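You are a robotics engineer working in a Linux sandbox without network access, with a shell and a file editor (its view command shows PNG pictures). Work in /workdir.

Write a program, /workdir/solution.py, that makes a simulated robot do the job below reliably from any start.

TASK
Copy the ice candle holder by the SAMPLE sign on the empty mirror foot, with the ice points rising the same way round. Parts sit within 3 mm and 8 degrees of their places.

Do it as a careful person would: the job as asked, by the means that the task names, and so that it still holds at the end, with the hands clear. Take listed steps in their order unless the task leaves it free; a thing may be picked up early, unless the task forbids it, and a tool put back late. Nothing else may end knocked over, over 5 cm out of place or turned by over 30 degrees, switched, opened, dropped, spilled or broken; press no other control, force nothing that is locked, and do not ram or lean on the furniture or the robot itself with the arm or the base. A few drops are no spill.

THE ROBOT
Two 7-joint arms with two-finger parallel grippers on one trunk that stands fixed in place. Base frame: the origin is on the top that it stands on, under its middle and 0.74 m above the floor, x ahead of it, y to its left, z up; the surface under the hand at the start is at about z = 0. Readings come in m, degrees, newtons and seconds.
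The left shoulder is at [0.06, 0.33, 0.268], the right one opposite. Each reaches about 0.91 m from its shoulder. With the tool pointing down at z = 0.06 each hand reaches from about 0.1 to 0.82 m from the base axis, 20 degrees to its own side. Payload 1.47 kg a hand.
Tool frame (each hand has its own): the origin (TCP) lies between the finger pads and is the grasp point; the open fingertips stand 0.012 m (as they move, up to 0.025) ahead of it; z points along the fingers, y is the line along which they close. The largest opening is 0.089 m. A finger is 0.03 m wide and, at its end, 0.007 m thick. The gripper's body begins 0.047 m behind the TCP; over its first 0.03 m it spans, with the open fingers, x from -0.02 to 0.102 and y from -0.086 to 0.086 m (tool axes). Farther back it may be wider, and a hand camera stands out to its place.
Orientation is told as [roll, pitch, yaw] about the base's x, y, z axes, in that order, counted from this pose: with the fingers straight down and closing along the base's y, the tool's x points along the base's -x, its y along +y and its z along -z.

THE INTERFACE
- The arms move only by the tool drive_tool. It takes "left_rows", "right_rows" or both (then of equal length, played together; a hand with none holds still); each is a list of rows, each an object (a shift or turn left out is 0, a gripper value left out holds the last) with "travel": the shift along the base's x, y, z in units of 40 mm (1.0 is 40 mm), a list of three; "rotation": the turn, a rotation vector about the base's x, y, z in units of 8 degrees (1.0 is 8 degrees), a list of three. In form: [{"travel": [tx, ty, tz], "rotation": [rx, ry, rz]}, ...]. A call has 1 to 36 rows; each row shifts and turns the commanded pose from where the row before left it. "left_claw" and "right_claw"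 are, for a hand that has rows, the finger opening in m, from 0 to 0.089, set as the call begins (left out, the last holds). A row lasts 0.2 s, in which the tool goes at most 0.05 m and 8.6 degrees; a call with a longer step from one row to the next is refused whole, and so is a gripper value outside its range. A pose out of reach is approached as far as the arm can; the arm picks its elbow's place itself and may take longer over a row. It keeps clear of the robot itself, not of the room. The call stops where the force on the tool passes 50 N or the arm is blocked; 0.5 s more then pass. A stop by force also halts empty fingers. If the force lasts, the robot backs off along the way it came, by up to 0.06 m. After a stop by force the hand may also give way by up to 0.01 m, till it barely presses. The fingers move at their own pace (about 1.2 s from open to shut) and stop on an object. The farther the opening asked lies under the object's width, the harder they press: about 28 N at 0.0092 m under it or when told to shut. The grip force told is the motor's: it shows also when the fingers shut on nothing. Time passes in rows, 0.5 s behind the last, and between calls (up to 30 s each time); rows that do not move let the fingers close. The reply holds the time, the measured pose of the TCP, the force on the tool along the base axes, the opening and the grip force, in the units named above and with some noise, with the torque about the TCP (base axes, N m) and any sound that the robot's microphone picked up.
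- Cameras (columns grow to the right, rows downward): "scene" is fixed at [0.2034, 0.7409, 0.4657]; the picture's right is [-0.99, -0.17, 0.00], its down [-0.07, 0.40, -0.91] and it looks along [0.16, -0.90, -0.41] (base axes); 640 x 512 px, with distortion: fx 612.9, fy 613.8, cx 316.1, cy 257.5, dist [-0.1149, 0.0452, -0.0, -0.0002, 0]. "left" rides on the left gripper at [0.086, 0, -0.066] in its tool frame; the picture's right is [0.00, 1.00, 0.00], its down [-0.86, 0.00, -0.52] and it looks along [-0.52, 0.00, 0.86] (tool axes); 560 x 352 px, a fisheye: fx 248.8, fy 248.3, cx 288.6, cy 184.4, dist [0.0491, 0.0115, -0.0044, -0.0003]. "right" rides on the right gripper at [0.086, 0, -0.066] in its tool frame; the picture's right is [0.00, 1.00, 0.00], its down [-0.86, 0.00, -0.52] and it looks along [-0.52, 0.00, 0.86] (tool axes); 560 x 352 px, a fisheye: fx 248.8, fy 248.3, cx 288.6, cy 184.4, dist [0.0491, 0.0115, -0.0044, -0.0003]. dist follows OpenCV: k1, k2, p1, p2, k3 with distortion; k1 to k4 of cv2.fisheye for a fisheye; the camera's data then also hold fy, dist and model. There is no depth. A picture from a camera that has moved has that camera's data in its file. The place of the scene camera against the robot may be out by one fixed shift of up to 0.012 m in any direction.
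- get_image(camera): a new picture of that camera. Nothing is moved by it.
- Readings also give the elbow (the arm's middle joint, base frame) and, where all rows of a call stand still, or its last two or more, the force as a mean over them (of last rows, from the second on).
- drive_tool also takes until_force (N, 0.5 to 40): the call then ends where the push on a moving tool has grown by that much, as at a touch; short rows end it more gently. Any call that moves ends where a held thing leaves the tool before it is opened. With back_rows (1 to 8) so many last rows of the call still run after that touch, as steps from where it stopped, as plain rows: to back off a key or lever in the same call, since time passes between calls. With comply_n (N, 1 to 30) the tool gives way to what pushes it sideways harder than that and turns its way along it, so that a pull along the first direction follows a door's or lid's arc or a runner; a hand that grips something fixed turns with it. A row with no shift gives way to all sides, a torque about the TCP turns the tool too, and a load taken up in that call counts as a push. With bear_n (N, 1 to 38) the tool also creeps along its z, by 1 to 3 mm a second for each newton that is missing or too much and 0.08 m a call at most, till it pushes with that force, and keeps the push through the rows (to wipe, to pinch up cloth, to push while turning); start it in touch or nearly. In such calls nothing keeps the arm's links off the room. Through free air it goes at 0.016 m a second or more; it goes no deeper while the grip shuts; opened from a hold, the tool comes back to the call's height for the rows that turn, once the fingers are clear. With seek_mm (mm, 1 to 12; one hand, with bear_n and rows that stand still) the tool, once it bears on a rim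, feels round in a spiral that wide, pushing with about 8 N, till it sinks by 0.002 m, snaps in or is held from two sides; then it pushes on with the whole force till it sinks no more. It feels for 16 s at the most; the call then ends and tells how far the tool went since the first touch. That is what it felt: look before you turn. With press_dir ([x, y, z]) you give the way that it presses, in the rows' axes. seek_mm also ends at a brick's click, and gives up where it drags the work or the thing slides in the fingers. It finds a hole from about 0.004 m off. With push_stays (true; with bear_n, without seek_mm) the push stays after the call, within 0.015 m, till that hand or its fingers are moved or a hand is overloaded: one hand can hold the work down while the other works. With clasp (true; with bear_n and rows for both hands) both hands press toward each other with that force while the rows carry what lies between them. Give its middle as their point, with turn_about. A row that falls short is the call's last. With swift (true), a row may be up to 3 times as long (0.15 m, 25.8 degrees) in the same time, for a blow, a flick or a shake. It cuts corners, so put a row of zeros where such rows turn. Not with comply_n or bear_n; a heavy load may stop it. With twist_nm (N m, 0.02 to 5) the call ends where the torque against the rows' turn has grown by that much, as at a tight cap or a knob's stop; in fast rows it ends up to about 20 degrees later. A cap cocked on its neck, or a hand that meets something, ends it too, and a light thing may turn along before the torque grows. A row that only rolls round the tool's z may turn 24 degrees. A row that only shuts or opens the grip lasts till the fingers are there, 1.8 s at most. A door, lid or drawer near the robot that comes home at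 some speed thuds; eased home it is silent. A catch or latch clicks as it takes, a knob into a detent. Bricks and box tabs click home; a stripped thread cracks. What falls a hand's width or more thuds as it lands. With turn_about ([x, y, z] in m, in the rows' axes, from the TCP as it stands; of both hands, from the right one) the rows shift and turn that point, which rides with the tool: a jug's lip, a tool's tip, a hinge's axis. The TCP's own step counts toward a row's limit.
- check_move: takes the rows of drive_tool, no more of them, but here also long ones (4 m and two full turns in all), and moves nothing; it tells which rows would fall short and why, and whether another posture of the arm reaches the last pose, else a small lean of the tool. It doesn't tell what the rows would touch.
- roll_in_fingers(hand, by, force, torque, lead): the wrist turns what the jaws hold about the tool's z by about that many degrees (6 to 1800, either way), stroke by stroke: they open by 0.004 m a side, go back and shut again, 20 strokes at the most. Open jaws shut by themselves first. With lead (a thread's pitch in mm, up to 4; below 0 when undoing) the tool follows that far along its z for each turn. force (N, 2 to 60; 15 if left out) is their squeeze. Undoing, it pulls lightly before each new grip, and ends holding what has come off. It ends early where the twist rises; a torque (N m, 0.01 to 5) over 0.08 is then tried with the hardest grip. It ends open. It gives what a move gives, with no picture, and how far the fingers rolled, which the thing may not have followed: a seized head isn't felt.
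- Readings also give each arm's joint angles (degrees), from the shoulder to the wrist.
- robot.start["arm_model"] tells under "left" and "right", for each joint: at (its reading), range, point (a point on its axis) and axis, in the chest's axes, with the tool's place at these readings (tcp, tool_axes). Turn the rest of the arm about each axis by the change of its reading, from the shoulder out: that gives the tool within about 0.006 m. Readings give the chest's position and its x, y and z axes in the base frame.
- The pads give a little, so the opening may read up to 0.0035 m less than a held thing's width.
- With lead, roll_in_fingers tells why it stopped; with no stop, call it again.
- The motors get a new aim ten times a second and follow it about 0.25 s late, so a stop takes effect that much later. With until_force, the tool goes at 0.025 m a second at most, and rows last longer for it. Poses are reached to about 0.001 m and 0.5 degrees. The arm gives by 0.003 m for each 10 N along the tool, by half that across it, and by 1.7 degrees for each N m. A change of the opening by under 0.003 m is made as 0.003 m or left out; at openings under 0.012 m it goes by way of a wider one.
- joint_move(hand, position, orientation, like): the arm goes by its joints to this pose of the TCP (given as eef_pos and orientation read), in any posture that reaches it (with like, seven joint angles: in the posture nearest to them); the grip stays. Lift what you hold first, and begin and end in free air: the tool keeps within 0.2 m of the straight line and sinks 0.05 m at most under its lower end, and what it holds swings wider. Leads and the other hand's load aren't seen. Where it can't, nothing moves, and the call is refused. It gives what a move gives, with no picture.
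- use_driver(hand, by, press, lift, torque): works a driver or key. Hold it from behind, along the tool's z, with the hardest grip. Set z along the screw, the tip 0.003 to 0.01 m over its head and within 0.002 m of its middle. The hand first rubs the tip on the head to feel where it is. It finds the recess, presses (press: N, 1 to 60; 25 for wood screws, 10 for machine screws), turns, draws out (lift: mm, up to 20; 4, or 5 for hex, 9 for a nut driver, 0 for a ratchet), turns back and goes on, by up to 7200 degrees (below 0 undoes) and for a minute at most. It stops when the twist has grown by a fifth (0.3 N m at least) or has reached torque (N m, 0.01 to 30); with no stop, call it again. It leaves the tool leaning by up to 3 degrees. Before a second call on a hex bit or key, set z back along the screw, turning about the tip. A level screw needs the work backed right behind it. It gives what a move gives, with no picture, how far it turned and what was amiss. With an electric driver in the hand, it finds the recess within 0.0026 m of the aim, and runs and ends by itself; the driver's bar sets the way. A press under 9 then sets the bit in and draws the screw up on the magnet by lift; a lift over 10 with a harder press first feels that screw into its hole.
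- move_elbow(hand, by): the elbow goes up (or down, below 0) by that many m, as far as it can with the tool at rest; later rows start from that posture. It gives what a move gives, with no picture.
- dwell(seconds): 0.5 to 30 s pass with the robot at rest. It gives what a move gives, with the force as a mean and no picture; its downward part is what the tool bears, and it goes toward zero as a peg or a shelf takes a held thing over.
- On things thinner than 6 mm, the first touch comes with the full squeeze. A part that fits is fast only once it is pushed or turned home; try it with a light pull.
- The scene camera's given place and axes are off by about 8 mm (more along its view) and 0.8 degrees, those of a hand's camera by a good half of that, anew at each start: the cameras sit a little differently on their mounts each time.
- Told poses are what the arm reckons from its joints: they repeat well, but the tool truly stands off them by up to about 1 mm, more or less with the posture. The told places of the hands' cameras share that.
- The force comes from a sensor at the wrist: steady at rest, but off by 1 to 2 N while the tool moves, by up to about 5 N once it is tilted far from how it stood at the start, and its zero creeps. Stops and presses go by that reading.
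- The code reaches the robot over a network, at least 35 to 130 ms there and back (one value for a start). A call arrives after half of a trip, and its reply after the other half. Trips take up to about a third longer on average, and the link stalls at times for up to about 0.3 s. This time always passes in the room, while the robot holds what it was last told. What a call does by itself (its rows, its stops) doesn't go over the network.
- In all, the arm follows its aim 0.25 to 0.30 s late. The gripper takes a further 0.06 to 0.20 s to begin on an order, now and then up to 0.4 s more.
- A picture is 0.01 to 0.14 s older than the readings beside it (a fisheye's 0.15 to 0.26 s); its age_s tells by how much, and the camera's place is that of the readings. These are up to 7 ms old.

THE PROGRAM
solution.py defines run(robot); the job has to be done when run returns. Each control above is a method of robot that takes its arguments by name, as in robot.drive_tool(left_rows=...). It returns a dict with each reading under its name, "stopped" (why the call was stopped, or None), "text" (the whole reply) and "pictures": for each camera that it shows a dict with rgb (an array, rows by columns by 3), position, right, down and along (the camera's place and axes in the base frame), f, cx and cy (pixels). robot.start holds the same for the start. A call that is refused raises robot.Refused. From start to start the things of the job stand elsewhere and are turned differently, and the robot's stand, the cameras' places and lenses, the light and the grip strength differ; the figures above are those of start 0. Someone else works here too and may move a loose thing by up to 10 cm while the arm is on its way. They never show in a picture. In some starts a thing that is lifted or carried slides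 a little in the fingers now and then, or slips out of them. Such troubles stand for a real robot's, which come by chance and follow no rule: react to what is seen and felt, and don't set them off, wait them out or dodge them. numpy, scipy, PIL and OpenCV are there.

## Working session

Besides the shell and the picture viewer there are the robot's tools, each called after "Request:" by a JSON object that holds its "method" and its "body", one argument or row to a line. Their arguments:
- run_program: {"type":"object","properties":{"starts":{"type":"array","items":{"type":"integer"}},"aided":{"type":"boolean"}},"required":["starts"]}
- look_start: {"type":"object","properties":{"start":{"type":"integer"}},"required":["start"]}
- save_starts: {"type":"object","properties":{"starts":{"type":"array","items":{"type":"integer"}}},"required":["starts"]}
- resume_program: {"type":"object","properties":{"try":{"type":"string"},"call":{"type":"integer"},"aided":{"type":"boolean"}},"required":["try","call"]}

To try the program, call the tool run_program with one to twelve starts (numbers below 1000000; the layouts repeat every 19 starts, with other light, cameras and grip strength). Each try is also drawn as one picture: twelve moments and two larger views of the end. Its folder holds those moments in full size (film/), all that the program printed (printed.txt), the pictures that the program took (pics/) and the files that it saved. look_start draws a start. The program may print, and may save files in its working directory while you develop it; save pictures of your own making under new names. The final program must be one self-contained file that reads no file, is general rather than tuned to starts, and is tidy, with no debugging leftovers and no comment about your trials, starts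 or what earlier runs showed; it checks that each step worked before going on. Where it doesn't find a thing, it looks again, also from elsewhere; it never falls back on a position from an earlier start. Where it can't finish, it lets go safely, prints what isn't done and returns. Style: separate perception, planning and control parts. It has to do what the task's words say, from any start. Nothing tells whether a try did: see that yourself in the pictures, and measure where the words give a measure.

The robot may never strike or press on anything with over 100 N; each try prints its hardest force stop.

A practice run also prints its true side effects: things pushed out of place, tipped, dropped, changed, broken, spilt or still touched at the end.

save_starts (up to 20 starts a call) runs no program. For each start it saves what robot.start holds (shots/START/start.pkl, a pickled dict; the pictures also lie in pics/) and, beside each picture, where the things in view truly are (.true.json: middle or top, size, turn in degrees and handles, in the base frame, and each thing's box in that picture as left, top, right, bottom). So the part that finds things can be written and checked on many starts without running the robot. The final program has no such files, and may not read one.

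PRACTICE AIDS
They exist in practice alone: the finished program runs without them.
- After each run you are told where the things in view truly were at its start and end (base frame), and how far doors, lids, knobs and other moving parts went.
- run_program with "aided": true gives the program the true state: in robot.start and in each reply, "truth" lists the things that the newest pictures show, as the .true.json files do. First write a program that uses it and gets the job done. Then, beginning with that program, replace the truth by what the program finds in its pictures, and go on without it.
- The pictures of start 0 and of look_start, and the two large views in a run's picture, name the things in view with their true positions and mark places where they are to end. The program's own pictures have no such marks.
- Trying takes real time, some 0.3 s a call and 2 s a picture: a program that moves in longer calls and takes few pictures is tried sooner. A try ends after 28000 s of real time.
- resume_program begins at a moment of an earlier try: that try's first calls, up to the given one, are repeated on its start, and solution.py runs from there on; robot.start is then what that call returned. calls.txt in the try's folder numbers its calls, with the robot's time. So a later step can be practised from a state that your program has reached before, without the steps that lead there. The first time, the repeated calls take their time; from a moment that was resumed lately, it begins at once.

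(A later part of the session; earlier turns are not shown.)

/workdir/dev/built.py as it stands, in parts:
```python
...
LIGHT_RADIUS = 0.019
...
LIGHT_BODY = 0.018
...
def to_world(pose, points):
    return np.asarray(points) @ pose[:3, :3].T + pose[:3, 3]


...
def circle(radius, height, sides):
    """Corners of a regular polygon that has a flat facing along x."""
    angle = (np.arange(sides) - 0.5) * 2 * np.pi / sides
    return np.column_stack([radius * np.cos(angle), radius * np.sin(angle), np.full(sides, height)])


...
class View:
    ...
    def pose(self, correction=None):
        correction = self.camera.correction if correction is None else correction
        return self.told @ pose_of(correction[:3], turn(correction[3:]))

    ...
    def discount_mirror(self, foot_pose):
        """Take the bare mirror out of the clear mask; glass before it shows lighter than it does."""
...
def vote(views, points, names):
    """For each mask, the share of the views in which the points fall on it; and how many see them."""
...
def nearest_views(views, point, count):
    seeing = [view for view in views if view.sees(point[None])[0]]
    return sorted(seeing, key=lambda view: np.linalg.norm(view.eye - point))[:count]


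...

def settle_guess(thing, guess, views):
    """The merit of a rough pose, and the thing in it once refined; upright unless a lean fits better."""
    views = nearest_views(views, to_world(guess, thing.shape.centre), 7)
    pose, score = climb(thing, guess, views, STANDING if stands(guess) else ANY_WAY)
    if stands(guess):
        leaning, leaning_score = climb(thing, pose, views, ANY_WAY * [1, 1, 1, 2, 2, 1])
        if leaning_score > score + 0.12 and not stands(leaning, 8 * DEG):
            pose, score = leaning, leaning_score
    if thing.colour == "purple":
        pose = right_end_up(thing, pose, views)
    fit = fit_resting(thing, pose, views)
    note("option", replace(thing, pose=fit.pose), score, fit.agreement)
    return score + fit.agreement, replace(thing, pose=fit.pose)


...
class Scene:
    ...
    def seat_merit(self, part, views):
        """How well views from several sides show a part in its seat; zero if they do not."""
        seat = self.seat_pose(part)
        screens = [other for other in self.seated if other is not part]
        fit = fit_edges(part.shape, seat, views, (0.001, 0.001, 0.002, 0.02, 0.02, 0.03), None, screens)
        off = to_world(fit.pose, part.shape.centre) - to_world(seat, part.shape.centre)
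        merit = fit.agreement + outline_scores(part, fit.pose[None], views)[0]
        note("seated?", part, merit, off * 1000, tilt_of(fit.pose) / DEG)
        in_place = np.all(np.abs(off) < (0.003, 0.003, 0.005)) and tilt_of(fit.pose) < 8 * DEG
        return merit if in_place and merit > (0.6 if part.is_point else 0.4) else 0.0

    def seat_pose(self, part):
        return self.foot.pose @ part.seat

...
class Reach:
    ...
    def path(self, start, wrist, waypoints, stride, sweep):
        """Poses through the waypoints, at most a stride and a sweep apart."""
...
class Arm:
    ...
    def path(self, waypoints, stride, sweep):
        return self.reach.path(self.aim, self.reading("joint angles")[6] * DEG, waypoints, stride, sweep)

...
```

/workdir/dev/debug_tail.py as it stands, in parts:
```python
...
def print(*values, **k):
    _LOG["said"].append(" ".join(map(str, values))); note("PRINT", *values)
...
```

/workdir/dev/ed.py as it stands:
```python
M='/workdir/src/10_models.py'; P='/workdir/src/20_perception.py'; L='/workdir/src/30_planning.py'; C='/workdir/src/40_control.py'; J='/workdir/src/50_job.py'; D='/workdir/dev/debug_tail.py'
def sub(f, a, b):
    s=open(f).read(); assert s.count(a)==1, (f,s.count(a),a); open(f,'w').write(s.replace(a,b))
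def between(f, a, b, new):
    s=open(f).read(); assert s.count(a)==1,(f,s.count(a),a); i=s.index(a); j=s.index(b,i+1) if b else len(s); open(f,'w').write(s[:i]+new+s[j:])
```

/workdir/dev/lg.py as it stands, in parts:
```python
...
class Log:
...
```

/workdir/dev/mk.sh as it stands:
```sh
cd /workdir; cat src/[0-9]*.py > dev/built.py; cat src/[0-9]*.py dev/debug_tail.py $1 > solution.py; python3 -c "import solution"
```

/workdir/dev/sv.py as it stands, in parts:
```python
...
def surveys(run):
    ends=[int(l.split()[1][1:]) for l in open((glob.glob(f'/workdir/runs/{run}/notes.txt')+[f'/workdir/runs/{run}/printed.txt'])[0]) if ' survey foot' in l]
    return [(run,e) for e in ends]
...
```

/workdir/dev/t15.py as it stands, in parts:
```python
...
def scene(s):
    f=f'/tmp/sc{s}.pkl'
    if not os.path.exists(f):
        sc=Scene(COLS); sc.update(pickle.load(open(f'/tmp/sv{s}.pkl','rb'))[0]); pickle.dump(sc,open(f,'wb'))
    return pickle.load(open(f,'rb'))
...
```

Request:
{"method": "run_program", "body": {
  "starts": [100,101,102,103,104,105,106,107,108,109],
  "aided": false
}}

```text
start 100: the program ran to its end; ended at 496 s after 281 calls; force stops 0; side effects: none; picture: runs/019_start100/film.png
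truly, at the start (base frame, m): empty mirror foot middle [0.405, -0.014, 0.02], turned 87.0 degrees; stemmed candle cup middle [0.464, -0.289, 0.039], turned -57.0 degrees; purple tea light middle [0.511, -0.13, 0.028], turned -126.0 degrees; clear ice point middle [0.177, 0.153, 0.01], turned 101.0 degrees; teal ice point middle [0.241, 0.284, 0.035], turned 135.0 degrees; clear ice point middle [0.227, -0.201, 0.041], turned 168.0 degrees; teal ice point middle [0.223, 0.075, 0.047], turned -49.0 degrees; clear ice point middle [0.315, -0.267, 0.057], turned -87.0 degrees; teal ice point middle [0.308, -0.147, 0.063], turned -87.0 degrees; finished ice candle holder middle [0.446, 0.151, 0.064], turned -87.0 degrees; sample sign middle [0.329, 0.175, 0.022], turned -87.0 degrees; goblet stand middle [0.424, -0.15, 0.018], turned -87.0 degrees; right ice rack middle [0.312, -0.207, 0.016], turned -87.0 degrees; left ice rack middle [0.256, 0.14, 0.016], turned -87.0 degrees; blue project board middle [0.376, -0.018, 0.004], turned -87.0 degrees
truly, at the end (base frame, m): empty mirror foot middle [0.405, -0.014, 0.02], turned 87.0 degrees; stemmed candle cup middle [0.405, -0.014, 0.05], turned -63.0 degrees; purple tea light middle [0.405, -0.014, 0.09], turned -128.0 degrees; clear ice point middle [0.364, 0.012, 0.04], turned 147.0 degrees; teal ice point middle [0.407, 0.033, 0.046], turned 87.0 degrees; clear ice point middle [0.447, 0.007, 0.052], turned 87.0 degrees; teal ice point middle [0.445, -0.041, 0.058], turned -33.0 degrees; clear ice point middle [0.402, -0.062, 0.064], turned -93.0 degrees; teal ice point middle [0.362, -0.036, 0.07], turned -94.0 degrees; red tape gun middle [0.162, 0.649, 0.029], turned 10.0 degrees; right ice rack middle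 [0.311, -0.207, 0.016], turned -87.0 degrees
real 687 s, 73 pictures The candle holder is built.

start 101: the program ran to its end; ended at 414 s after 248 calls; force stops 0; side effects: none; picture: runs/019_start101/film.png
truly, at the start (base frame, m): empty mirror foot middle [0.324, -0.02, 0.02], turned -89.0 degrees; stemmed candle cup middle [0.337, -0.279, 0.039], turned 1.0 degrees; purple tea light middle [0.456, -0.289, 0.028], turned -78.0 degrees; clear ice point middle [0.142, 0.109, 0.021], turned -87.0 degrees; teal ice point middle [0.118, 0.218, 0.027], turned 97.0 degrees; clear ice point middle [0.214, -0.162, 0.041], turned 10.0 degrees; teal ice point middle [0.157, 0.016, 0.039], turned -102.0 degrees; clear ice point middle [0.261, -0.266, 0.057], turned -89.0 degrees; teal ice point middle [0.26, -0.146, 0.063], turned -89.0 degrees; finished ice candle holder middle [0.412, 0.146, 0.064], turned -89.0 degrees; sample sign middle [0.297, 0.175, 0.022], turned -89.0 degrees; blue project board middle [0.334, -0.02, 0.004], turned -89.0 degrees; left ice rack middle [0.222, 0.144, 0.016], turned -89.0 degrees; goblet stand middle [0.375, -0.155, 0.018], turned -89.0 degrees; right ice rack middle [0.261, -0.206, 0.016], turned -89.0 degrees
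truly, at the end (base frame, m): empty mirror foot middle [0.324, -0.02, 0.02], turned -89.0 degrees; stemmed candle cup middle [0.324, -0.02, 0.05], turned 1.0 degrees; purple tea light middle [0.323, -0.02, 0.09], turned -80.0 degrees; clear ice point middle [0.282, 0.004, 0.04], turned -89.0 degrees; teal ice point middle [0.323, 0.028, 0.046], turned 150.0 degrees; clear ice point middle [0.365, 0.004, 0.052], turned 31.0 degrees; teal ice point middle [0.366, -0.044, 0.058], turned -150.0 degrees; clear ice point middle [0.325, -0.068, 0.064], turned -150.0 degrees; teal ice point middle [0.282, -0.045, 0.07], turned -90.0 degrees; red tape gun middle [0.112, 0.649, 0.029], turned 10.0 degrees; right ice rack middle [0.26, -0.206, 0.016], turned -89.0 degrees
real 595 s, 67 pictures The candle holder is built.

start 102: the program ran to its end; ended at 458 s after 267 calls; force stops 0; side effects: none; picture: runs/019_start102/film.png
truly, at the start (base frame, m): empty mirror foot middle [0.364, 0.022, 0.02], turned -90.0 degrees; stemmed candle cup middle [0.388, -0.271, 0.039], turned -115.0 degrees; purple tea light middle [0.478, -0.269, 0.028], turned 20.0 degrees; clear ice point middle [0.181, 0.173, 0.021], turned 47.0 degrees; teal ice point middle [0.245, 0.297, 0.035], turned 103.0 degrees; clear ice point middle [0.233, -0.167, 0.041], turned 46.0 degrees; teal ice point middle [0.25, 0.079, 0.047], turned 103.0 degrees; clear ice point middle [0.299, -0.223, 0.057], turned -90.0 degrees; teal ice point middle [0.299, -0.103, 0.063], turned -90.0 degrees; finished ice candle holder middle [0.454, 0.187, 0.064], turned -90.0 degrees; goblet stand middle [0.414, -0.113, 0.018], turned -90.0 degrees; right ice rack middle [0.299, -0.163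, 0.016], turned -90.0 degrees; sample sign middle [0.339, 0.217, 0.022], turned -90.0 degrees; blue project board middle [0.374, 0.022, 0.004], turned -90.0 degrees; left ice rack middle [0.264, 0.187, 0.016], turned -90.0 degrees
truly, at the end (base frame, m): empty mirror foot middle [0.364, 0.022, 0.02], turned -90.0 degrees; stemmed candle cup middle [0.364, 0.022, 0.05], turned -110.0 degrees; purple tea light middle [0.365, 0.022, 0.09], turned 22.0 degrees; clear ice point middle [0.322, 0.046, 0.04], turned 30.0 degrees; teal ice point middle [0.364, 0.07, 0.046], turned 90.0 degrees; clear ice point middle [0.405, 0.046, 0.052], turned 30.0 degrees; teal ice point middle [0.405, -0.003, 0.058], turned 90.0 degrees; clear ice point middle [0.364, -0.026, 0.064], turned -91.0 degrees; teal ice point middle [0.322, -0.002, 0.07], turned -91.0 degrees; red tape gun middle [0.162, 0.699, 0.029], turned 10.0 degrees; sample sign middle [0.339, 0.217, 0.022], turned -90.0 degrees; finished ice candle holder middle [0.454, 0.187, 0.064], turned -90.0 degrees
real 638 s, 71 pictures The candle holder is built.

start 103: the program ran to its end; ended at 541 s after 304 calls; force stops 0; side effects: none; picture: runs/019_start103/film.png
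truly, at the start (base frame, m): empty mirror foot middle [0.315, -0.056, 0.02], turned -91.0 degrees; stemmed candle cup middle [0.389, -0.353, 0.039], turned 31.0 degrees; purple tea light middle [0.453, -0.152, 0.028], turned -170.0 degrees; clear ice point middle [0.17, 0.072, 0.029], turned -107.0 degrees; teal ice point middle [0.157, 0.199, 0.027], turned -116.0 degrees; clear ice point middle [0.118, -0.223, 0.01], turned 88.0 degrees; teal ice point middle [0.124, 0.003, 0.039], turned 116.0 degrees; clear ice point middle [0.244, -0.299, 0.057], turned -91.0 degrees; teal ice point middle [0.247, -0.179, 0.063], turned -91.0 degrees; finished ice candle holder middle [0.409, 0.107, 0.064], turned -91.0 degrees; sample sign middle [0.294, 0.14, 0.022], turned -91.0 degrees; goblet stand middle [0.361, -0.192, 0.018], turned -91.0 degrees; right ice rack middle [0.245, -0.239, 0.016], turned -91.0 degrees; left ice rack middle [0.219, 0.112, 0.016], turned -91.0 degrees; blue project board middle [0.325, -0.056, 0.004], turned -91.0 degrees
truly, at the end (base frame, m): empty mirror foot middle [0.315, -0.056, 0.02], turned -91.0 degrees; stemmed candle cup middle [0.315, -0.056, 0.05], turned 32.0 degrees; purple tea light middle [0.316, -0.055, 0.09], turned -171.0 degrees; clear ice point middle [0.274, -0.03, 0.04], turned -92.0 degrees; teal ice point middle [0.316, -0.008, 0.046], turned -91.0 degrees; clear ice point middle [0.357, -0.032, 0.052], turned 89.0 degrees; teal ice point middle [0.356, -0.081, 0.058], turned 89.0 degrees; clear ice point middle [0.314, -0.104, 0.064], turned -152.0 degrees; teal ice point middle [0.273, -0.079, 0.07], turned -91.0 degrees; red tape gun middle [0.112, 0.649, 0.029], turned 10.0 degrees; right ice rack middle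 [0.245, -0.239, 0.016], turned -91.0 degrees; goblet stand middle [0.361, -0.192, 0.018], turned -91.0 degrees
real 727 s, 79 pictures The candle holder is built.

start 104: the program ran to its end; ended at 619 s after 350 calls; force stops 0; side effects: none; picture: runs/019_start104/film.png
truly, at the start (base frame, m): empty mirror foot middle [0.37, -0.094, 0.02], turned -90.0 degrees; stemmed candle cup middle [0.409, -0.33, 0.039], turned 105.0 degrees; purple tea light middle [0.475, -0.135, 0.028], turned 94.0 degrees; clear ice point middle [0.195, 0.117, 0.021], turned 54.0 degrees; teal ice point middle [0.182, 0.145, 0.01], turned 99.0 degrees; clear ice point middle [0.254, -0.259, 0.041], turned 95.0 degrees; teal ice point middle [0.221, 0.047, 0.047], turned -12.0 degrees; clear ice point middle [0.306, -0.339, 0.057], turned -90.0 degrees; teal ice point middle [0.306, -0.219, 0.063], turned -90.0 degrees; goblet stand middle [0.421, -0.228, 0.018], turned -90.0 degrees; right ice rack middle [0.306, -0.279, 0.016], turned -90.0 degrees; blue project board middle [0.38, -0.093, 0.004], turned -90.0 degrees; finished ice candle holder middle [0.459, 0.072, 0.064], turned -90.0 degrees; sample sign middle [0.343, 0.101, 0.022], turned -90.0 degrees; left ice rack middle [0.269, 0.071, 0.016], turned -90.0 degrees
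truly, at the end (base frame, m): empty mirror foot middle [0.37, -0.094, 0.02], turned -90.0 degrees; stemmed candle cup middle [0.37, -0.093, 0.05], turned 104.0 degrees; purple tea light middle [0.37, -0.093, 0.09], turned 95.0 degrees; clear ice point middle [0.328, -0.07, 0.04], turned 31.0 degrees; teal ice point middle [0.37, -0.045, 0.046], turned -150.0 degrees; clear ice point middle [0.411, -0.069, 0.052], turned 91.0 degrees; teal ice point middle [0.411, -0.117, 0.058], turned -29.0 degrees; clear ice point middle [0.37, -0.142, 0.064], turned -89.0 degrees; teal ice point middle [0.329, -0.118, 0.07], turned -90.0 degrees; red tape gun middle [0.162, 0.599, 0.029], turned 10.0 degrees; right ice rack middle [0.306, -0.279, 0.016], turned -90.0 degrees; goblet stand middle [0.421, -0.228, 0.018], turned -90.0 degrees
real 786 s, 94 pictures Setback: the left arm was stopped on its way. | The candle holder is built.

start 105: the program ran to its end; ended at 441 s after 260 calls; force stops 0; side effects: none; picture: runs/019_start105/film.png
truly, at the start (base frame, m): empty mirror foot middle [0.363, 0.015, 0.02], turned -90.0 degrees; stemmed candle cup middle [0.445, -0.302, 0.031], turned 148.0 degrees; purple tea light middle [0.387, -0.215, 0.028], turned -15.0 degrees; clear ice point middle [0.184, 0.217, 0.021], turned 44.0 degrees; teal ice point middle [0.171, 0.268, 0.027], turned 48.0 degrees; clear ice point middle [0.225, -0.156, 0.041], turned -130.0 degrees; teal ice point middle [0.188, 0.113, 0.039], turned -62.0 degrees; clear ice point middle [0.298, -0.23, 0.057], turned -90.0 degrees; teal ice point middle [0.298, -0.11, 0.063], turned -90.0 degrees; finished ice candle holder middle [0.453, 0.18, 0.064], turned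 -90.0 degrees; sample sign middle [0.338, 0.21, 0.022], turned -90.0 degrees; goblet stand middle [0.413, -0.12, 0.018], turned -90.0 degrees; left ice rack middle [0.263, 0.18, 0.016], turned -90.0 degrees; right ice rack middle [0.298, -0.17, 0.016], turned -90.0 degrees; blue project board middle [0.373, 0.015, 0.004], turned -90.0 degrees
truly, at the end (base frame, m): empty mirror foot middle [0.363, 0.015, 0.02], turned -90.0 degrees; stemmed candle cup middle [0.363, 0.015, 0.05], turned 147.0 degrees; purple tea light middle [0.362, 0.015, 0.09], turned -18.0 degrees; clear ice point middle [0.321, 0.039, 0.04], turned 30.0 degrees; teal ice point middle [0.363, 0.063, 0.046], turned 30.0 degrees; clear ice point middle [0.404, 0.039, 0.052], turned -150.0 degrees; teal ice point middle [0.405, -0.009, 0.058], turned -30.0 degrees; clear ice point middle [0.363, -0.033, 0.064], turned -90.0 degrees; teal ice point middle [0.321, -0.009, 0.07], turned -90.0 degrees; red tape gun middle [0.162, 0.699, 0.029], turned 10.0 degrees; sample sign middle [0.338, 0.21, 0.022], turned -90.0 degrees; finished ice candle holder middle [0.453, 0.18, 0.064], turned -90.0 degrees
real 592 s, 67 pictures The candle holder is built.

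start 106: the program ran to its end; ended at 543 s after 301 calls; force stops 0; side effects: none; picture: runs/019_start106/film.png
truly, at the start (base frame, m): empty mirror foot middle [0.369, 0.003, 0.02], turned -90.0 degrees; stemmed candle cup middle [0.477, -0.257, 0.039], turned 82.0 degrees; purple tea light middle [0.382, -0.268, 0.028], turned 102.0 degrees; clear ice point middle [0.204, 0.179, 0.021], turned 27.0 degrees; teal ice point middle [0.177, 0.275, 0.027], turned 70.0 degrees; clear ice point middle [0.261, -0.161, 0.041], turned -157.0 degrees; teal ice point middle [0.165, 0.097, 0.039], turned -1.0 degrees; clear ice point middle [0.302, -0.242, 0.057], turned -90.0 degrees; teal ice point middle [0.303, -0.122, 0.063], turned -90.0 degrees; finished ice candle holder middle [0.461, 0.167, 0.064], turned -90.0 degrees; goblet stand middle [0.418, -0.133, 0.018], turned -90.0 degrees; sample sign middle [0.346, 0.198, 0.022], turned -90.0 degrees; right ice rack middle [0.303, -0.182, 0.016], turned -90.0 degrees; left ice rack middle [0.271, 0.169, 0.016], turned -90.0 degrees; blue project board middle [0.379, 0.003, 0.004], turned -90.0 degrees
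truly, at the end (base frame, m): empty mirror foot middle [0.369, 0.003, 0.02], turned -90.0 degrees; stemmed candle cup middle [0.369, 0.003, 0.05], turned 76.0 degrees; purple tea light middle [0.369, 0.004, 0.09], turned 67.0 degrees; clear ice point middle [0.328, 0.027, 0.04], turned 30.0 degrees; teal ice point middle [0.369, 0.05, 0.046], turned 30.0 degrees; clear ice point middle [0.411, 0.027, 0.052], turned -150.0 degrees; teal ice point middle [0.41, -0.022, 0.058], turned 29.0 degrees; clear ice point middle [0.369, -0.045, 0.064], turned -91.0 degrees; teal ice point middle [0.327, -0.021, 0.07], turned -90.0 degrees; red tape gun middle [0.162, 0.699, 0.029], turned 10.0 degrees; sample sign middle [0.346, 0.198, 0.022], turned -90.0 degrees
real 696 s, 83 pictures Setback: the tea light slipped out of the fingers. | The candle holder is built.

start 107: the program ran to its end; ended at 842 s after 488 calls; force stops 0; side effects: none; picture: runs/019_start107/film.png
truly, at the start (base frame, m): empty mirror foot middle [0.37, -0.065, 0.02], turned -87.0 degrees; stemmed candle cup middle [0.482, -0.33, 0.039], turned 118.0 degrees; purple tea light middle [0.496, -0.211, 0.028], turned 78.0 degrees; clear ice point middle [0.171, 0.1, 0.01], turned 53.0 degrees; teal ice point middle [0.161, 0.178, 0.01], turned -53.0 degrees; clear ice point middle [0.185, -0.31, 0.01], turned 98.0 degrees; teal ice point middle [0.324, 0.029, 0.047], turned -75.0 degrees; clear ice point middle [0.318, -0.314, 0.057], turned -87.0 degrees; teal ice point middle [0.312, -0.194, 0.063], turned -87.0 degrees; finished ice candle holder middle [0.451, 0.104, 0.064], turned -87.0 degrees; sample sign middle [0.334, 0.128, 0.022], turned -87.0 degrees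; goblet stand middle [0.427, -0.197, 0.018], turned -87.0 degrees; right ice rack middle [0.315, -0.254, 0.016], turned -87.0 degrees; left ice rack middle [0.261, 0.094, 0.016], turned -87.0 degrees; blue project board middle [0.38, -0.065, 0.004], turned -87.0 degrees
truly, at the end (base frame, m): empty mirror foot middle [0.37, -0.065, 0.02], turned -87.0 degrees; stemmed candle cup middle [0.37, -0.065, 0.05], turned 122.0 degrees; purple tea light middle [0.37, -0.065, 0.09], turned 71.0 degrees; clear ice point middle [0.327, -0.044, 0.04], turned -86.0 degrees; teal ice point middle [0.367, -0.017, 0.046], turned 33.0 degrees; clear ice point middle [0.41, -0.039, 0.052], turned 154.0 degrees; teal ice point middle [0.413, -0.087, 0.058], turned -87.0 degrees; clear ice point middle [0.372, -0.114, 0.064], turned -87.0 degrees; teal ice point middle [0.329, -0.091, 0.07], turned -88.0 degrees; red tape gun middle [0.162, 0.599, 0.029], turned 10.0 degrees; right ice rack middle [0.315, -0.254, 0.016], turned -87.0 degrees; goblet stand middle [0.427, -0.197, 0.018], turned -87.0 degrees
real 1116 s, 115 pictures The candle holder is built.

start 108: the program ran to its end; ended at 411 s after 247 calls; force stops 0; side effects: none; picture: runs/019_start108/film.png
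truly, at the start (base frame, m): empty mirror foot middle [0.363, 0.015, 0.02], turned -90.0 degrees; stemmed candle cup middle [0.481, -0.158, 0.039], turned 121.0 degrees; purple tea light middle [0.392, -0.233, 0.028], turned 170.0 degrees; clear ice point middle [0.225, 0.137, 0.029], turned 162.0 degrees; teal ice point middle [0.177, 0.226, 0.027], turned -11.0 degrees; clear ice point middle [0.249, -0.157, 0.041], turned 141.0 degrees; teal ice point middle [0.215, 0.032, 0.047], turned -7.0 degrees; clear ice point middle [0.298, -0.23, 0.057], turned -90.0 degrees; teal ice point middle [0.298, -0.11, 0.063], turned -90.0 degrees; finished ice candle holder middle [0.453, 0.18, 0.064], turned -90.0 degrees; sample sign middle [0.338, 0.21, 0.022], turned -90.0 degrees; right ice rack middle [0.298, -0.17, 0.016], turned -90.0 degrees; left ice rack middle [0.263, 0.18, 0.016], turned -90.0 degrees; blue project board middle [0.373, 0.015, 0.004], turned -90.0 degrees; goblet stand middle [0.413, -0.12, 0.018], turned -90.0 degrees
truly, at the end (base frame, m): empty mirror foot middle [0.363, 0.015, 0.02], turned -90.0 degrees; stemmed candle cup middle [0.363, 0.016, 0.05], turned 116.0 degrees; purple tea light middle [0.363, 0.016, 0.09], turned 163.0 degrees; clear ice point middle [0.322, 0.039, 0.04], turned 151.0 degrees; teal ice point middle [0.363, 0.063, 0.046], turned 30.0 degrees; clear ice point middle [0.404, 0.039, 0.052], turned 151.0 degrees; teal ice point middle [0.404, -0.009, 0.058], turned -30.0 degrees; clear ice point middle [0.363, -0.033, 0.064], turned -91.0 degrees; teal ice point middle [0.321, -0.009, 0.07], turned -91.0 degrees; red tape gun middle [0.162, 0.699, 0.029], turned 10.0 degrees; sample sign middle [0.338, 0.21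, 0.022], turned -90.0 degrees; finished ice candle holder middle [0.453, 0.18, 0.064], turned -90.0 degrees
real 580 s, 67 pictures The candle holder is built.

start 109: the program ran to its end; ended at 710 s after 390 calls; force stops 0; side effects: none; picture: runs/019_start109/film.png
truly, at the start (base frame, m): empty mirror foot middle [0.359, -0.005, 0.02], turned -88.0 degrees; stemmed candle cup middle [0.371, -0.142, 0.039], turned 17.0 degrees; purple tea light middle [0.466, 0.001, 0.028], turned 13.0 degrees; clear ice point middle [0.211, 0.15, 0.029], turned 55.0 degrees; teal ice point middle [0.172, 0.225, 0.01], turned -179.0 degrees; clear ice point middle [0.3, -0.192, 0.045], turned -88.0 degrees; teal ice point middle [0.295, 0.094, 0.047], turned -78.0 degrees; clear ice point middle [0.302, -0.252, 0.057], turned -88.0 degrees; teal ice point middle [0.298, -0.132, 0.063], turned -88.0 degrees; finished ice candle holder middle [0.444, 0.163, 0.064], turned -88.0 degrees; sample sign middle [0.328, 0.189, 0.022], turned -88.0 degrees; left ice rack middle [0.254, 0.157, 0.016], turned -88.0 degrees; goblet stand middle [0.414, -0.138, 0.018], turned -88.0 degrees; right ice rack middle [0.3, -0.192, 0.016], turned -88.0 degrees; blue project board middle [0.369, -0.005, 0.004], turned -88.0 degrees
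truly, at the end (base frame, m): empty mirror foot middle [0.36, -0.005, 0.02], turned -88.0 degrees; stemmed candle cup middle [0.36, -0.005, 0.05], turned 23.0 degrees; purple tea light middle [0.359, -0.005, 0.09], turned 20.0 degrees; clear ice point middle [0.318, 0.018, 0.04], turned 32.0 degrees; teal ice point middle [0.358, 0.043, 0.046], turned 92.0 degrees; clear ice point middle [0.4, 0.02, 0.052], turned -88.0 degrees; teal ice point middle [0.402, -0.028, 0.058], turned -89.0 degrees; clear ice point middle [0.361, -0.053, 0.064], turned -89.0 degrees; teal ice point middle [0.318, -0.03, 0.07], turned -89.0 degrees; red tape gun middle [0.162, 0.699, 0.029], turned 10.0 degrees; sample sign middle [0.328, 0.189, 0.022], turned -88.0 degrees; right ice rack middle [0.3, -0.192, 0.016], turned -88.0 degrees
real 873 s, 111 pictures Setback: there is no room for the fingers at the 54 mm teal ice point. | Setback: the tea light is no longer where it was. | The candle holder is built.
```

View /workdir/runs/019_start109/film.png

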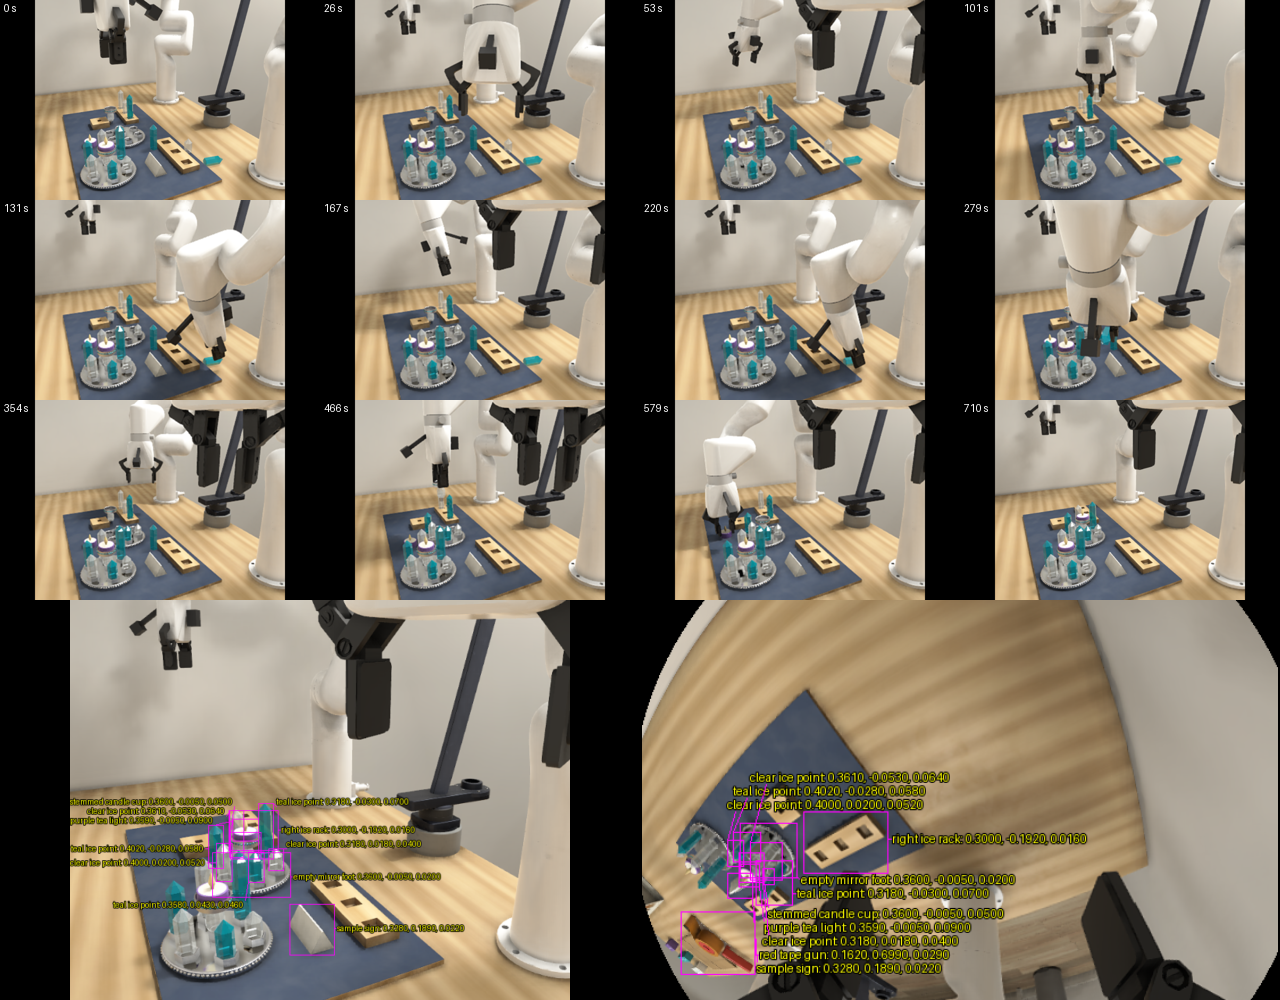

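```bash
cd /workdir/runs && grep -n -B12 -A3 "PRINT Setback" 019_start104/notes.txt | cut -c1-330; echo ======; grep -n -B8 -A1 "PRINT Setback" 019_start109/notes.txt | cut -c1-260
```

```text
46-left_wrist_force: [0.2, 0.5, -0.7]
47-left_wrist_torque: [-0.06, -0.03, -0.02]
48-left_grip_width: 0.0417
49-left_grip_
50-  144 v20 moved again [0.32 -2.2 18.5] [125.4 -98.4 -70.2 181.0 -89.9 106.2 -46.8] [0.00 0.40 -0.40] clock: 144.4
51-left_eef_pos: [0.1779, 0.144, 0.077]
52-left_orientation: [-8.4, -19.3, 12.6]
53-left_wrist_force: [0.0, 0.4, -0.4]
54-left_wrist_torque: [-0.05, -0.04, 0.01]
55-left_grip_width: 0.0417
56-left_grip_for
57-  144 v20 TROUBLE the left arm was stopped on its way
58:  144 v20 PRINT Setback: the left arm was stopped on its way.
59-  144 v20 elbow left [0.27 0.54 0.24] [125.4 -98.4 -70.2 181.0 -89.9 106.2 -46.8]
60-  146 v20 elbow now [0.26 0.55 0.29] [122.2 -89.1 -66.3 181.0 -86.0 96.5 -46.7] [-0.20 -0.20 0.20]
61-  150 v21 elbow left [0.27 0.54 0.25] [126.0 -99.0 -57.8 137.9 -55.3 113.3 -69.2]
======
23-  106 v18 foot [-0.03 -0.11 0.00] -0.1008 0.4895 91
24-  112 v18 stopped  [-0.50 -0.20 0.20] [0.02 -0.05 0.00]
25-  112 v18 down [1.0 -0.62 0.46]
26-  117 v19 foot [-0.16 0.07 -0.00] 0.04079 0.7223 108
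27-  117 v19 plan 54 mm teal ice point lay 3110 left lay cost 6.36 open 0.041 len 0.026 pick [178.2 224.5 30.1] yaw 171 lean [-0.83 -17.8] place [376.0 265.0 37.9] yaw 60 lean [0.00 -20.0]
28-  127 v20 close 0.9995 0.6087 54 mm tea at [170.8 224.8 8.8] tilt 90.3 up [-0.97 0.22 -0.01]
29-  131 v21 close 0.9023 0.4742 54 mm tea at [170.8 224.8 9.9] tilt 90.3 up [-0.99 0.16 -0.00]
30-  131 v21 TROUBLE there is no room for the fingers at the 54 mm teal ice point
31:  131 v21 PRINT Setback: there is no room for the fingers at the 54 mm teal ice point.
32-  131 v21 elbow left [-0.03 0.44 0.53] [41.0 -37.2 -27.9 177.9 -0.80 53.1 10.7]
--
114-  480 v70 stopped  [0.10 0.00 -0.40] [-0.11 0.04 0.01]
115-  480 v70 down [0.23 -0.03 0.78]
116-  480 v71 in hand [0.17 -0.05 -0.09] [0.06 0.02 -0.00] 0.7445 0.7487 0.046 candle cu at [359.0 -5.2 50.8] tilt 0.1
117-  480 v71 home? [-0.09 -0.04 0.87] 0.01929
118-  485 v72 foot [-0.18 -0.03 0.00] 0.6995 0.9 57
119-  485 v72 plan tea light seat 720 right seat cost 3.66 open 0.056 len 0.009 pick [466.7 1.5 41.3] yaw -163 lean [0.00 0.00] place [359.2 -5.4 103.1] yaw -163 lean [-0.00 -0.00]
120-  488 v73 close 0.6488 0.7209 tea light at [465.9 1.3 27.7] tilt 0.0 up [0.00 0.00 1.00]
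121-  492 v74 TROUBLE the tea light is no longer where it was
122:  492 v74 PRINT Setback: the tea light is no longer where it was.
123-  502 v76 elbow right [-0.16 -0.40 0.46] [22.4 -59.3 18.9 167.8 31.1 63.3 -63.1]
```

```bash
cd /workdir/dev && export OMP_NUM_THREADS=1 && cat lg.py && python3 lg.py 019_start109 73 75; sed -n 122,150p ../runs/019_start109/notes.txt | cut -c1-200
```

```text
from lib import *
np.set_printoptions(suppress=True,linewidth=200,precision=2)
class Log:
    def __init__(s,d):
        s.d=pickle.load(open(glob.glob(f'/workdir/runs/{d}/log.pkl')[0],'rb')); s.cams={}; s.R=s.d['views']; s.c={}
        for h in HANDS: s.cams[h]=Camera(); vars(s.cams[h]).update(s.d['cams'][h])
    def __getitem__(s,i):
        if i not in s.c:
            r=s.R[i]; import copy; cam=copy.copy(s.cams[r['pic']['cam']]); cam.correction=r.get('corr',cam.correction); cam.mounts=[]; s.c[i]=View(r['pic'],cam,r['tool'],r['opening'])
        return s.c[i]
    def scene(s,i):
        sc=Scene(COLS); r=s.R[i]; b={k:v and Block(*v) for k,v in s.d['blocks'].items()}
        sc.board,sc.stand,sc.sign=b['board'],b['stand'],b['sign']; sc.racks=[b[k] for k in (0,1) if k in b]
        sc.foot.pose=r['foot']; sc.sample=s.d['sample']
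        for p in sc.parts: p.pose,p.seated=r['parts'][p.name]; p.seat=s.d['seats'][p.name]
        sc.sample_parts=[Thing("sample",p.shape,p.colour,sc.sample@p.seat) for p in sc.parts]+[Thing("sample",sc.foot.shape,"clear",sc.sample)]
        return sc
if __name__=='__main__':
    L=Log(sys.argv[1]); ims=[]
    for i in map(int,sys.argv[2:]):
        sc=L.scene(i); th=[(p.shape,p.pose) for p in sc.parts+[sc.foot] if p.pose is not None]
        h=L.R[i].get('held')
        if h: th.append(([p for p in sc.parts if p.name==h[0]][0].shape,L[i].tool@h[1]))
        ims.append(draw(L[i],th,scale=2))
    mont(ims,'/workdir/v/a.png',2,0.75)
  492 v74 PRINT Setback: the tea light is no longer where it was.
  502 v76 elbow right [-0.16 -0.40 0.46] [22.4 -59.3 18.9 167.8 31.1 63.3 -63.1]
  503 v76 elbow now [-0.14 -0.42 0.47] [28.0 -58.0 13.9 168.2 26.1 61.0 -58.9] [0.36 0.26 -0.71]
  510 v79 elbow right [-0.18 -0.27 0.44] [-3.9 -62.0 46.6 160.5 33.7 62.8 29.3]
  512 v79 elbow now [-0.09 -0.42 0.51] [34.0 -44.9 11.5 162.5 -5.9 54.1 61.9] [-0.48 -0.12 0.33]
  526 v82 elbow left [-0.05 0.24 0.53] [154.0 35.0 -138.3 145.5 31.5 78.1 -157.5]
  527 v82 elbow now [-0.04 0.29 0.55] [170.9 29.0 -152.6 146.4 23.7 73.4 -149.6] [0.20 0.19 -0.30]
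  530 v83 elbow left [-0.20 0.19 0.33] [158.8 84.8 -135.6 162.7 59.8 98.0 -91.0]
  531 v83 elbow now [-0.20 0.28 0.40] [175.1 71.5 -142.2 164.6 50.8 81.6 -81.3] [-0.05 0.09 0.15]
  533 v84 elbow left [-0.05 0.16 0.49] [135.5 45.9 -115.9 140.2 59.2 68.7 -86.5]
  535 v84 elbow now [-0.00 0.29 0.56] [172.2 21.5 -143.7 143.7 32.3 47.7 -67.1] [-0.06 0.23 -0.10]
  537 v85 elbow left [-0.07 0.18 0.49] [138.7 50.1 -154.8 161.0 37.1 67.7 -93.0]
  539 v85 elbow now [-0.10 0.25 0.51] [156.2 46.3 -169.9 162.3 24.9 60.8 -82.3] [-0.16 -0.24 -0.10]
  541 v86 elbow left [-0.19 0.18 0.33] [157.0 83.1 -123.7 157.5 52.8 81.3 11.9]
  543 v86 elbow now [-0.18 0.27 0.44] [174.4 62.3 -132.6 160.1 34.9 63.6 28.0] [0.97 0.64 0.40]
  545 v87 elbow left [0.02 0.15 0.50] [118.9 37.8 -99.3 129.6 34.9 51.0 25.8]
  547 v87 elbow now [0.07 0.27 0.56] [138.1 11.0 -112.8 131.5 -2.4 43.3 53.2] [-0.10 -0.29 -0.15]
  549 v88 elbow left [-0.03 0.20 0.52] [138.0 37.5 -134.7 150.1 13.7 54.3 66.2]
  551 v88 elbow now [-0.03 0.28 0.55] [163.8 28.2 -158.8 150.4 -6.4 53.2 82.6] [-0.07 -0.19 -0.35]
  551 v88 survey foot 0.4233
  551 v88 seated? 42 mm cle at [316.9 18.2 39.5] tilt 0.0 1.128 [0.81 -0.17 1.0] 0.3577
  551 v88 seated? 54 mm tea at [357.7 43.4 45.5] tilt 0.0 1.285 [0.33 0.09 -0.24] 0.4237
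  551 v88 seated? 66 mm cle at [400.0 20.7 51.5] tilt 0.0 1.232 [-0.12 -0.25 0.48] 1.199
  551 v88 seated? 78 mm tea at [401.5 -27.2 57.5] tilt 0.0 1.388 [-0.18 -0.56 -0.09] 0.4682
  551 v88 seated? candle cu at [359.2 -4.5 50.0] tilt 0.0 0.9096 [-0.04 0.10 0.41] 0.4082
  551 v88 seated? tea light at [465.9 1.3 27.6] tilt 0.0 0.5044 [0.15 0.52 -1.6] 0.6564
  551 v88 found 42 mm cle at [316.9 18.2 39.5] tilt 0.0
  551 v88 found 54 mm tea at [357.7 43.4 45.5] tilt 0.0
  551 v88 found 66 mm cle at [400.0 20.7 51.5] tilt 0.0
```

View /workdir/v/a.png

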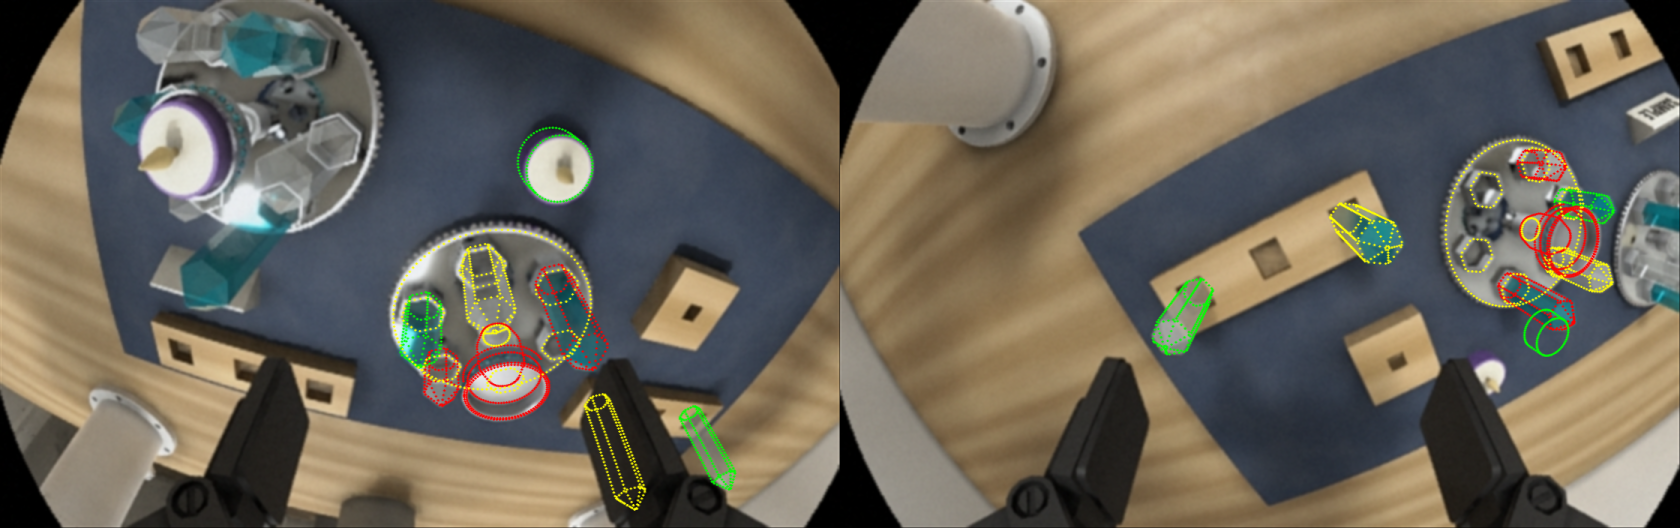

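```bash
cd /workdir/runs && for p in "tea light" "candle cu" "42 mm" "66 mm" "90 mm"; do echo "== $p"; grep -h "seated? $p" 019_*/notes.txt | python3 -c "
import sys,re
T=[];F=[]
for l in sys.stdin:
    m=re.search(r'(at \[[^\]]*\] tilt \S+|nowhere) (\S+) \[([^\]]*)\] (\S+)',l)
    z=float(m.group(1).split(']')[0].split()[-1]) if 'at' in m.group(1) else 0
    s=any(abs(z-k)<0.11 for k in (39.5,51.5,63.5,50.0,89.5))
    (T if s else F).append(round(float(m.group(2)),2))
print(sorted(T),'|',sorted(F))"; done; cat ../dev/t41.py
```

```text
== tea light
[0.78, 0.81, 0.83, 0.84, 0.84, 0.85, 0.87, 0.89, 0.9, 0.91] | [0.5, 0.55]
== candle cu
[0.5, 0.53, 0.54, 0.56, 0.56, 0.57, 0.59, 0.59, 0.65, 0.66, 0.83, 0.91] | []
== 42 mm
[0.93, 0.94, 0.99, 1.01, 1.02, 1.02, 1.09, 1.1, 1.13, 1.17, 1.17, 1.18, 1.19, 1.19] | [0.34, 0.35, 0.36, 0.44]
== 66 mm
[1.12, 1.14, 1.15, 1.2, 1.23, 1.23, 1.24, 1.27, 1.3, 1.35, 1.36, 1.38] | []
== 90 mm
[0.95, 0.99, 1.06, 1.1, 1.12, 1.14, 1.18, 1.19, 1.28, 1.3] | []
# seat merits in the inspection views
from sv import *
def job(run):
    L=Log(run); n=len(L.R); sc=L.scene(n-1); views=[L[i] for i in range(n-3,n)]; out=[]
    sc.follow_foot(views)
    for disc in (0,1):
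        if disc:
            for v in views: v.discount_mirror(sc.foot.pose)
        for p in sc.parts:
            rec=[]; built.note=lambda *a: rec.append(a); sc.seat_merit(p,views); out.append(rec[0][2])
    return np.reshape(out,(2,-1))
if __name__=='__main__':
    with Pool(2) as p: O=np.array(p.map(job,[os.path.basename(f) for f in sorted(glob.glob('/workdir/runs/012*'))]))
    print(O.min(0)); print(np.median(O,0))
```

```bash
cd /workdir/dev && export OMP_NUM_THREADS=1 && cat > t43.py <<'E'
# light seat merits + purple evidence, in surveys and inspections
from sv import *
def purple(sc,views):
    ring=to_world(sc.seat_pose(sc.light),circle(LIGHT_RADIUS,LIGHT_BODY-0.003,24))
    sh,seen=vote(views,ring,['purple']); return sh['purple'].mean()
def job(run):
    try: L=Log(run)
    except Exception: return []
    n=len(L.R); out=[]
    sets=[('insp',n-1,list(range(n-3,n)))]+[('surv',min(e+1,n-1),list(range(e-13,e+1))) for _,e in surveys(run)[1:] if e>=13]
    for kind,k,idx in sets:
        sc=L.scene(k)
        if not sc.cup.seated: continue
        views=[L[i] for i in idx]
        if kind=='surv': views=nearest_views(views,sc.foot.centre+0.07*Z,7)
        for v in views: v.discount_mirror(sc.foot.pose)
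        rec=[]; built.note=lambda *a: rec.append(a); sc.seat_merit(sc.light,views); sc.seat_merit(sc.cup,views)
        out.append((kind,sc.light.seated,round(rec[0][2],2),round(float(purple(sc,views)),2),round(rec[1][2],2),run))
    return out
if __name__=='__main__':
    with Pool(2) as p: O=sum(p.map(job,[os.path.basename(f) for f in sorted(glob.glob('/workdir/runs/01[0239]*'))]),[])
    for kind in ('insp','surv'):
        for s in (True,False):
            A=[o for o in O if o[0]==kind and o[1]==s]
            print(kind,s,len(A)); print('  merit',sorted(float(o[2]) for o in A)); print('  purple',sorted(o[3] for o in A)); print('  cup',sorted(float(o[4]) for o in A))
E
timeout 560 python3 t43.py
```

```text
insp True 31
  merit [0.8, 0.81, 0.81, 0.82, 0.83, 0.83, 0.83, 0.83, 0.83, 0.84, 0.85, 0.85, 0.85, 0.86, 0.88, 0.88, 0.88, 0.89, 0.9, 0.91, 0.91, 0.91, 0.91, 0.92, 0.92, 0.92, 0.93, 0.93, 0.94, 0.95, 0.96]
  purple [0.52, 0.53, 0.54, 0.56, 0.56, 0.56, 0.56, 0.57, 0.57, 0.57, 0.58, 0.58, 0.58, 0.58, 0.58, 0.59, 0.59, 0.59, 0.59, 0.59, 0.59, 0.59, 0.59, 0.6, 0.6, 0.6, 0.61, 0.61, 0.61, 0.61, 0.62]
  cup [0.48, 0.5, 0.51, 0.51, 0.51, 0.51, 0.52, 0.52, 0.52, 0.53, 0.53, 0.54, 0.54, 0.54, 0.55, 0.55, 0.55, 0.56, 0.56, 0.57, 0.57, 0.58, 0.58, 0.58, 0.58, 0.6, 0.61, 0.63, 0.64, 0.64, 0.67]
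insp False 0
  merit []
  purple []
  cup []
surv True 6
  merit [0.72, 0.75, 0.87, 0.87, 0.91, 0.92]
  purple [0.58, 0.59, 0.59, 0.6, 0.61, 0.61]
  cup [0.51, 0.56, 0.57, 0.6, 0.6, 0.63]
surv False 7
  merit [0.48, 0.49, 0.49, 0.5, 0.54, 0.6, 0.6]
  purple [0.0, 0.0, 0.0, 0.0, 0.0, 0.0, 0.0]
  cup [0.77, 0.82, 0.83, 0.85, 0.86, 0.9, 0.99]
```

```bash
cd /workdir/dev && export OMP_NUM_THREADS=1 && cat > /tmp/e1.py <<'E'
from ed import *
sub(P,'''def settle_guess(''','''def shows_purple_wall(pose, views):
    """Whether the wall of a tea light shows in this pose."""
    wall = to_world(pose, circle(LIGHT_RADIUS, LIGHT_BODY - 0.003, 24))
    return vote(views, wall, ["purple"])[0]["purple"].mean() > 0.25


def settle_guess(''')
sub(P,'''        seat = self.seat_pose(part)
        screens = [other''','''        seat = self.seat_pose(part)
        if part is self.light and not shows_purple_wall(seat, views):
            return 0.0
        screens = [other''')
E
PYTHONPATH=. python3 /tmp/e1.py; sh mk.sh; cat t42.py; cat x3.py x4.py; timeout 500 python3 t42.py
```

```text
from lg import *
import built
for run,i in (('013_start42',79),('013_start42',93),('009_start10',116),('009_start10',102)):
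    L=Log(run); sc=L.scene(i+1); p=sc.cup; t,_=terr(replace(p,pose=np.eye(4)),L.R[i]['truth']); c=np.array(t['centre'])
    V=[L[j] for j in range(i-13,i+1)]
    for v in V: v.discount_mirror(sc.foot.pose)
    hull=Hull(V); pl=sc.resting_places(hull,p); print(run,i,len(pl),flat_distance(pl,c).min())
    for g in guess_poses(hull,p,pl,12):
        e=(to_world(g,p.shape.centre)-c)*1000
        if np.abs(e).max()>25: print('   -',end=''); continue
        m,q=settle_guess(p,g,V); print('   ',e,g[:3,2],'%.2f'%m,(q.centre-c)*1000,q.pose[:3,2])
    print()


# forced drops
_DROPS = {"plan": None, "n": 0}
_bring = Handling.bring
def _drop_bring(self, target, stride):
    job = _LOG["job"]
    if _DROPS["plan"] is None:
        rng = _DROPS["rng"] = np.random.default_rng(int(abs(job.scene.foot.pose[0, 3]) * 1e7))
        _DROPS["plan"] = [job.order[i].name for i in (rng.choice([1, 2, 3]), 4, 5, rng.choice([6, 7]))]
    rng = _DROPS["rng"]
    if stride == 0.03 and self.part.name in _DROPS["plan"] and self.transfer.purpose == SEAT:
        last = flat_distance(target[:3, 3], self.over_goal(0)[:3, 3]) < 0.002
        if last or rng.random() < 0.5:
            _DROPS["plan"].remove(self.part.name)
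            path = self.arm.path([target], 0.02, 8 * DEG); k = int(rng.uniform(0.1, 1.1) * len(path))
            self.arm.move(path[min(k, len(path) - 1)], stride=0.03)
            note("FORCED DROP", self.load, flat_distance(self.load.centre, job.scene.foot.centre))
            w = self.arm.opening; self.arm.set_opening(w + 0.008); self.arm.set_opening(w - 0.011)
            self.check_hold()
    _bring(self, target, stride)
Handling.bring = _drop_bring


# stop once the first loose part that was not upright is seated
_next = Job.next_part
def _short_next(self):
    if "odd" not in _LOG: _LOG["odd"] = [p for p in self.order if p.pose is None or not is_upright(p)]
    return None if all(p.seated for p in _LOG["odd"]) or self.surveys > 6 else _next(self)
Job.next_part = _short_next
013_start42 79 1445 0.0009999999999999454
   -    [ 3.    0.   -0.03] [-0.   -0.94  0.33] 0.59 [0.15 2.15 1.89] [-0.05 -0.9   0.42]
    [ -1.  -12.    6.9] [ 0.  1. -0.] 0.37 [ -0.75 -15.94   7.23] [-0.07  1.    0.05]
   -   -    [15.  -4.   6.9] [-0.97  0.26 -0.  ] 0.34 [20.34 -6.99  5.2 ] [-0.98  0.07  0.21]
   -    [-1.   4.  14.7] [ 0.  0. -1.] 0.34 [-0.61  4.75 14.74] [ 0.  0. -1.]
    [ 7.   20.   -0.03] [-0.24 -0.91  0.33] 0.26 [10.36 23.77  2.76] [-0.1  -0.86  0.5 ]
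   -   -   -
013_start42 93 1607 0.0009999999999999454
    [ 3.    0.   -0.03] [-0.   -0.94  0.33] 0.66 [0.28 1.99 0.15] [ 0.01 -0.99  0.15]
    [-5.  -8.   6.9] [ 0.26  0.97 -0.  ] 0.55 [ 0.46  2.19 -0.82] [0.03 1.   0.08]
   -    [ 15.  -16.    6.9] [-0.87  0.5  -0.  ] 0.36 [ 18.64 -14.13   8.94] [-0.94  0.34 -0.  ]
   -   -    [ 3.   4.  14.7] [ 0.  0. -1.] 0.37 [-0.24 -1.87 14.72] [-0. -0. -1.]
    [ 7.   20.   -0.03] [-0.24 -0.91  0.33] 0.40 [ 2.3  11.42  1.82] [-0.27 -0.93  0.24]
   -   -   -   -
009_start10 116 1588 0.0010000000000000009
   -   -    [ 7.   4.  15.7] [ 0.  0. -1.] 0.32 [ 5.48  2.39 15.67] [-0. -0. -1.]
    [-9.  -8.   7.9] [ 0.71  0.71 -0.  ] 0.35 [-13.26  -7.07   5.61] [ 0.74  0.64 -0.21]
   -   -   -    [-1.   4.  15.7] [0. 0. 1.] 0.45 [1.72 5.18 6.3 ] [-0.37  0.15  0.92]
   -   -   -   -
009_start10 102 1365 0.0010000000000000009
   -   -    [-9.  -4.   7.9] [ 0.87  0.5  -0.  ] 0.36 [-12.52  -7.42   2.86] [0.79 0.6  0.06]
    [ 7.   4.  15.7] [ 0.  0. -1.] 0.41 [ 5.7   3.51 15.69] [ 0.  0. -1.]
   -   -   -   -   -   -   -   -
```

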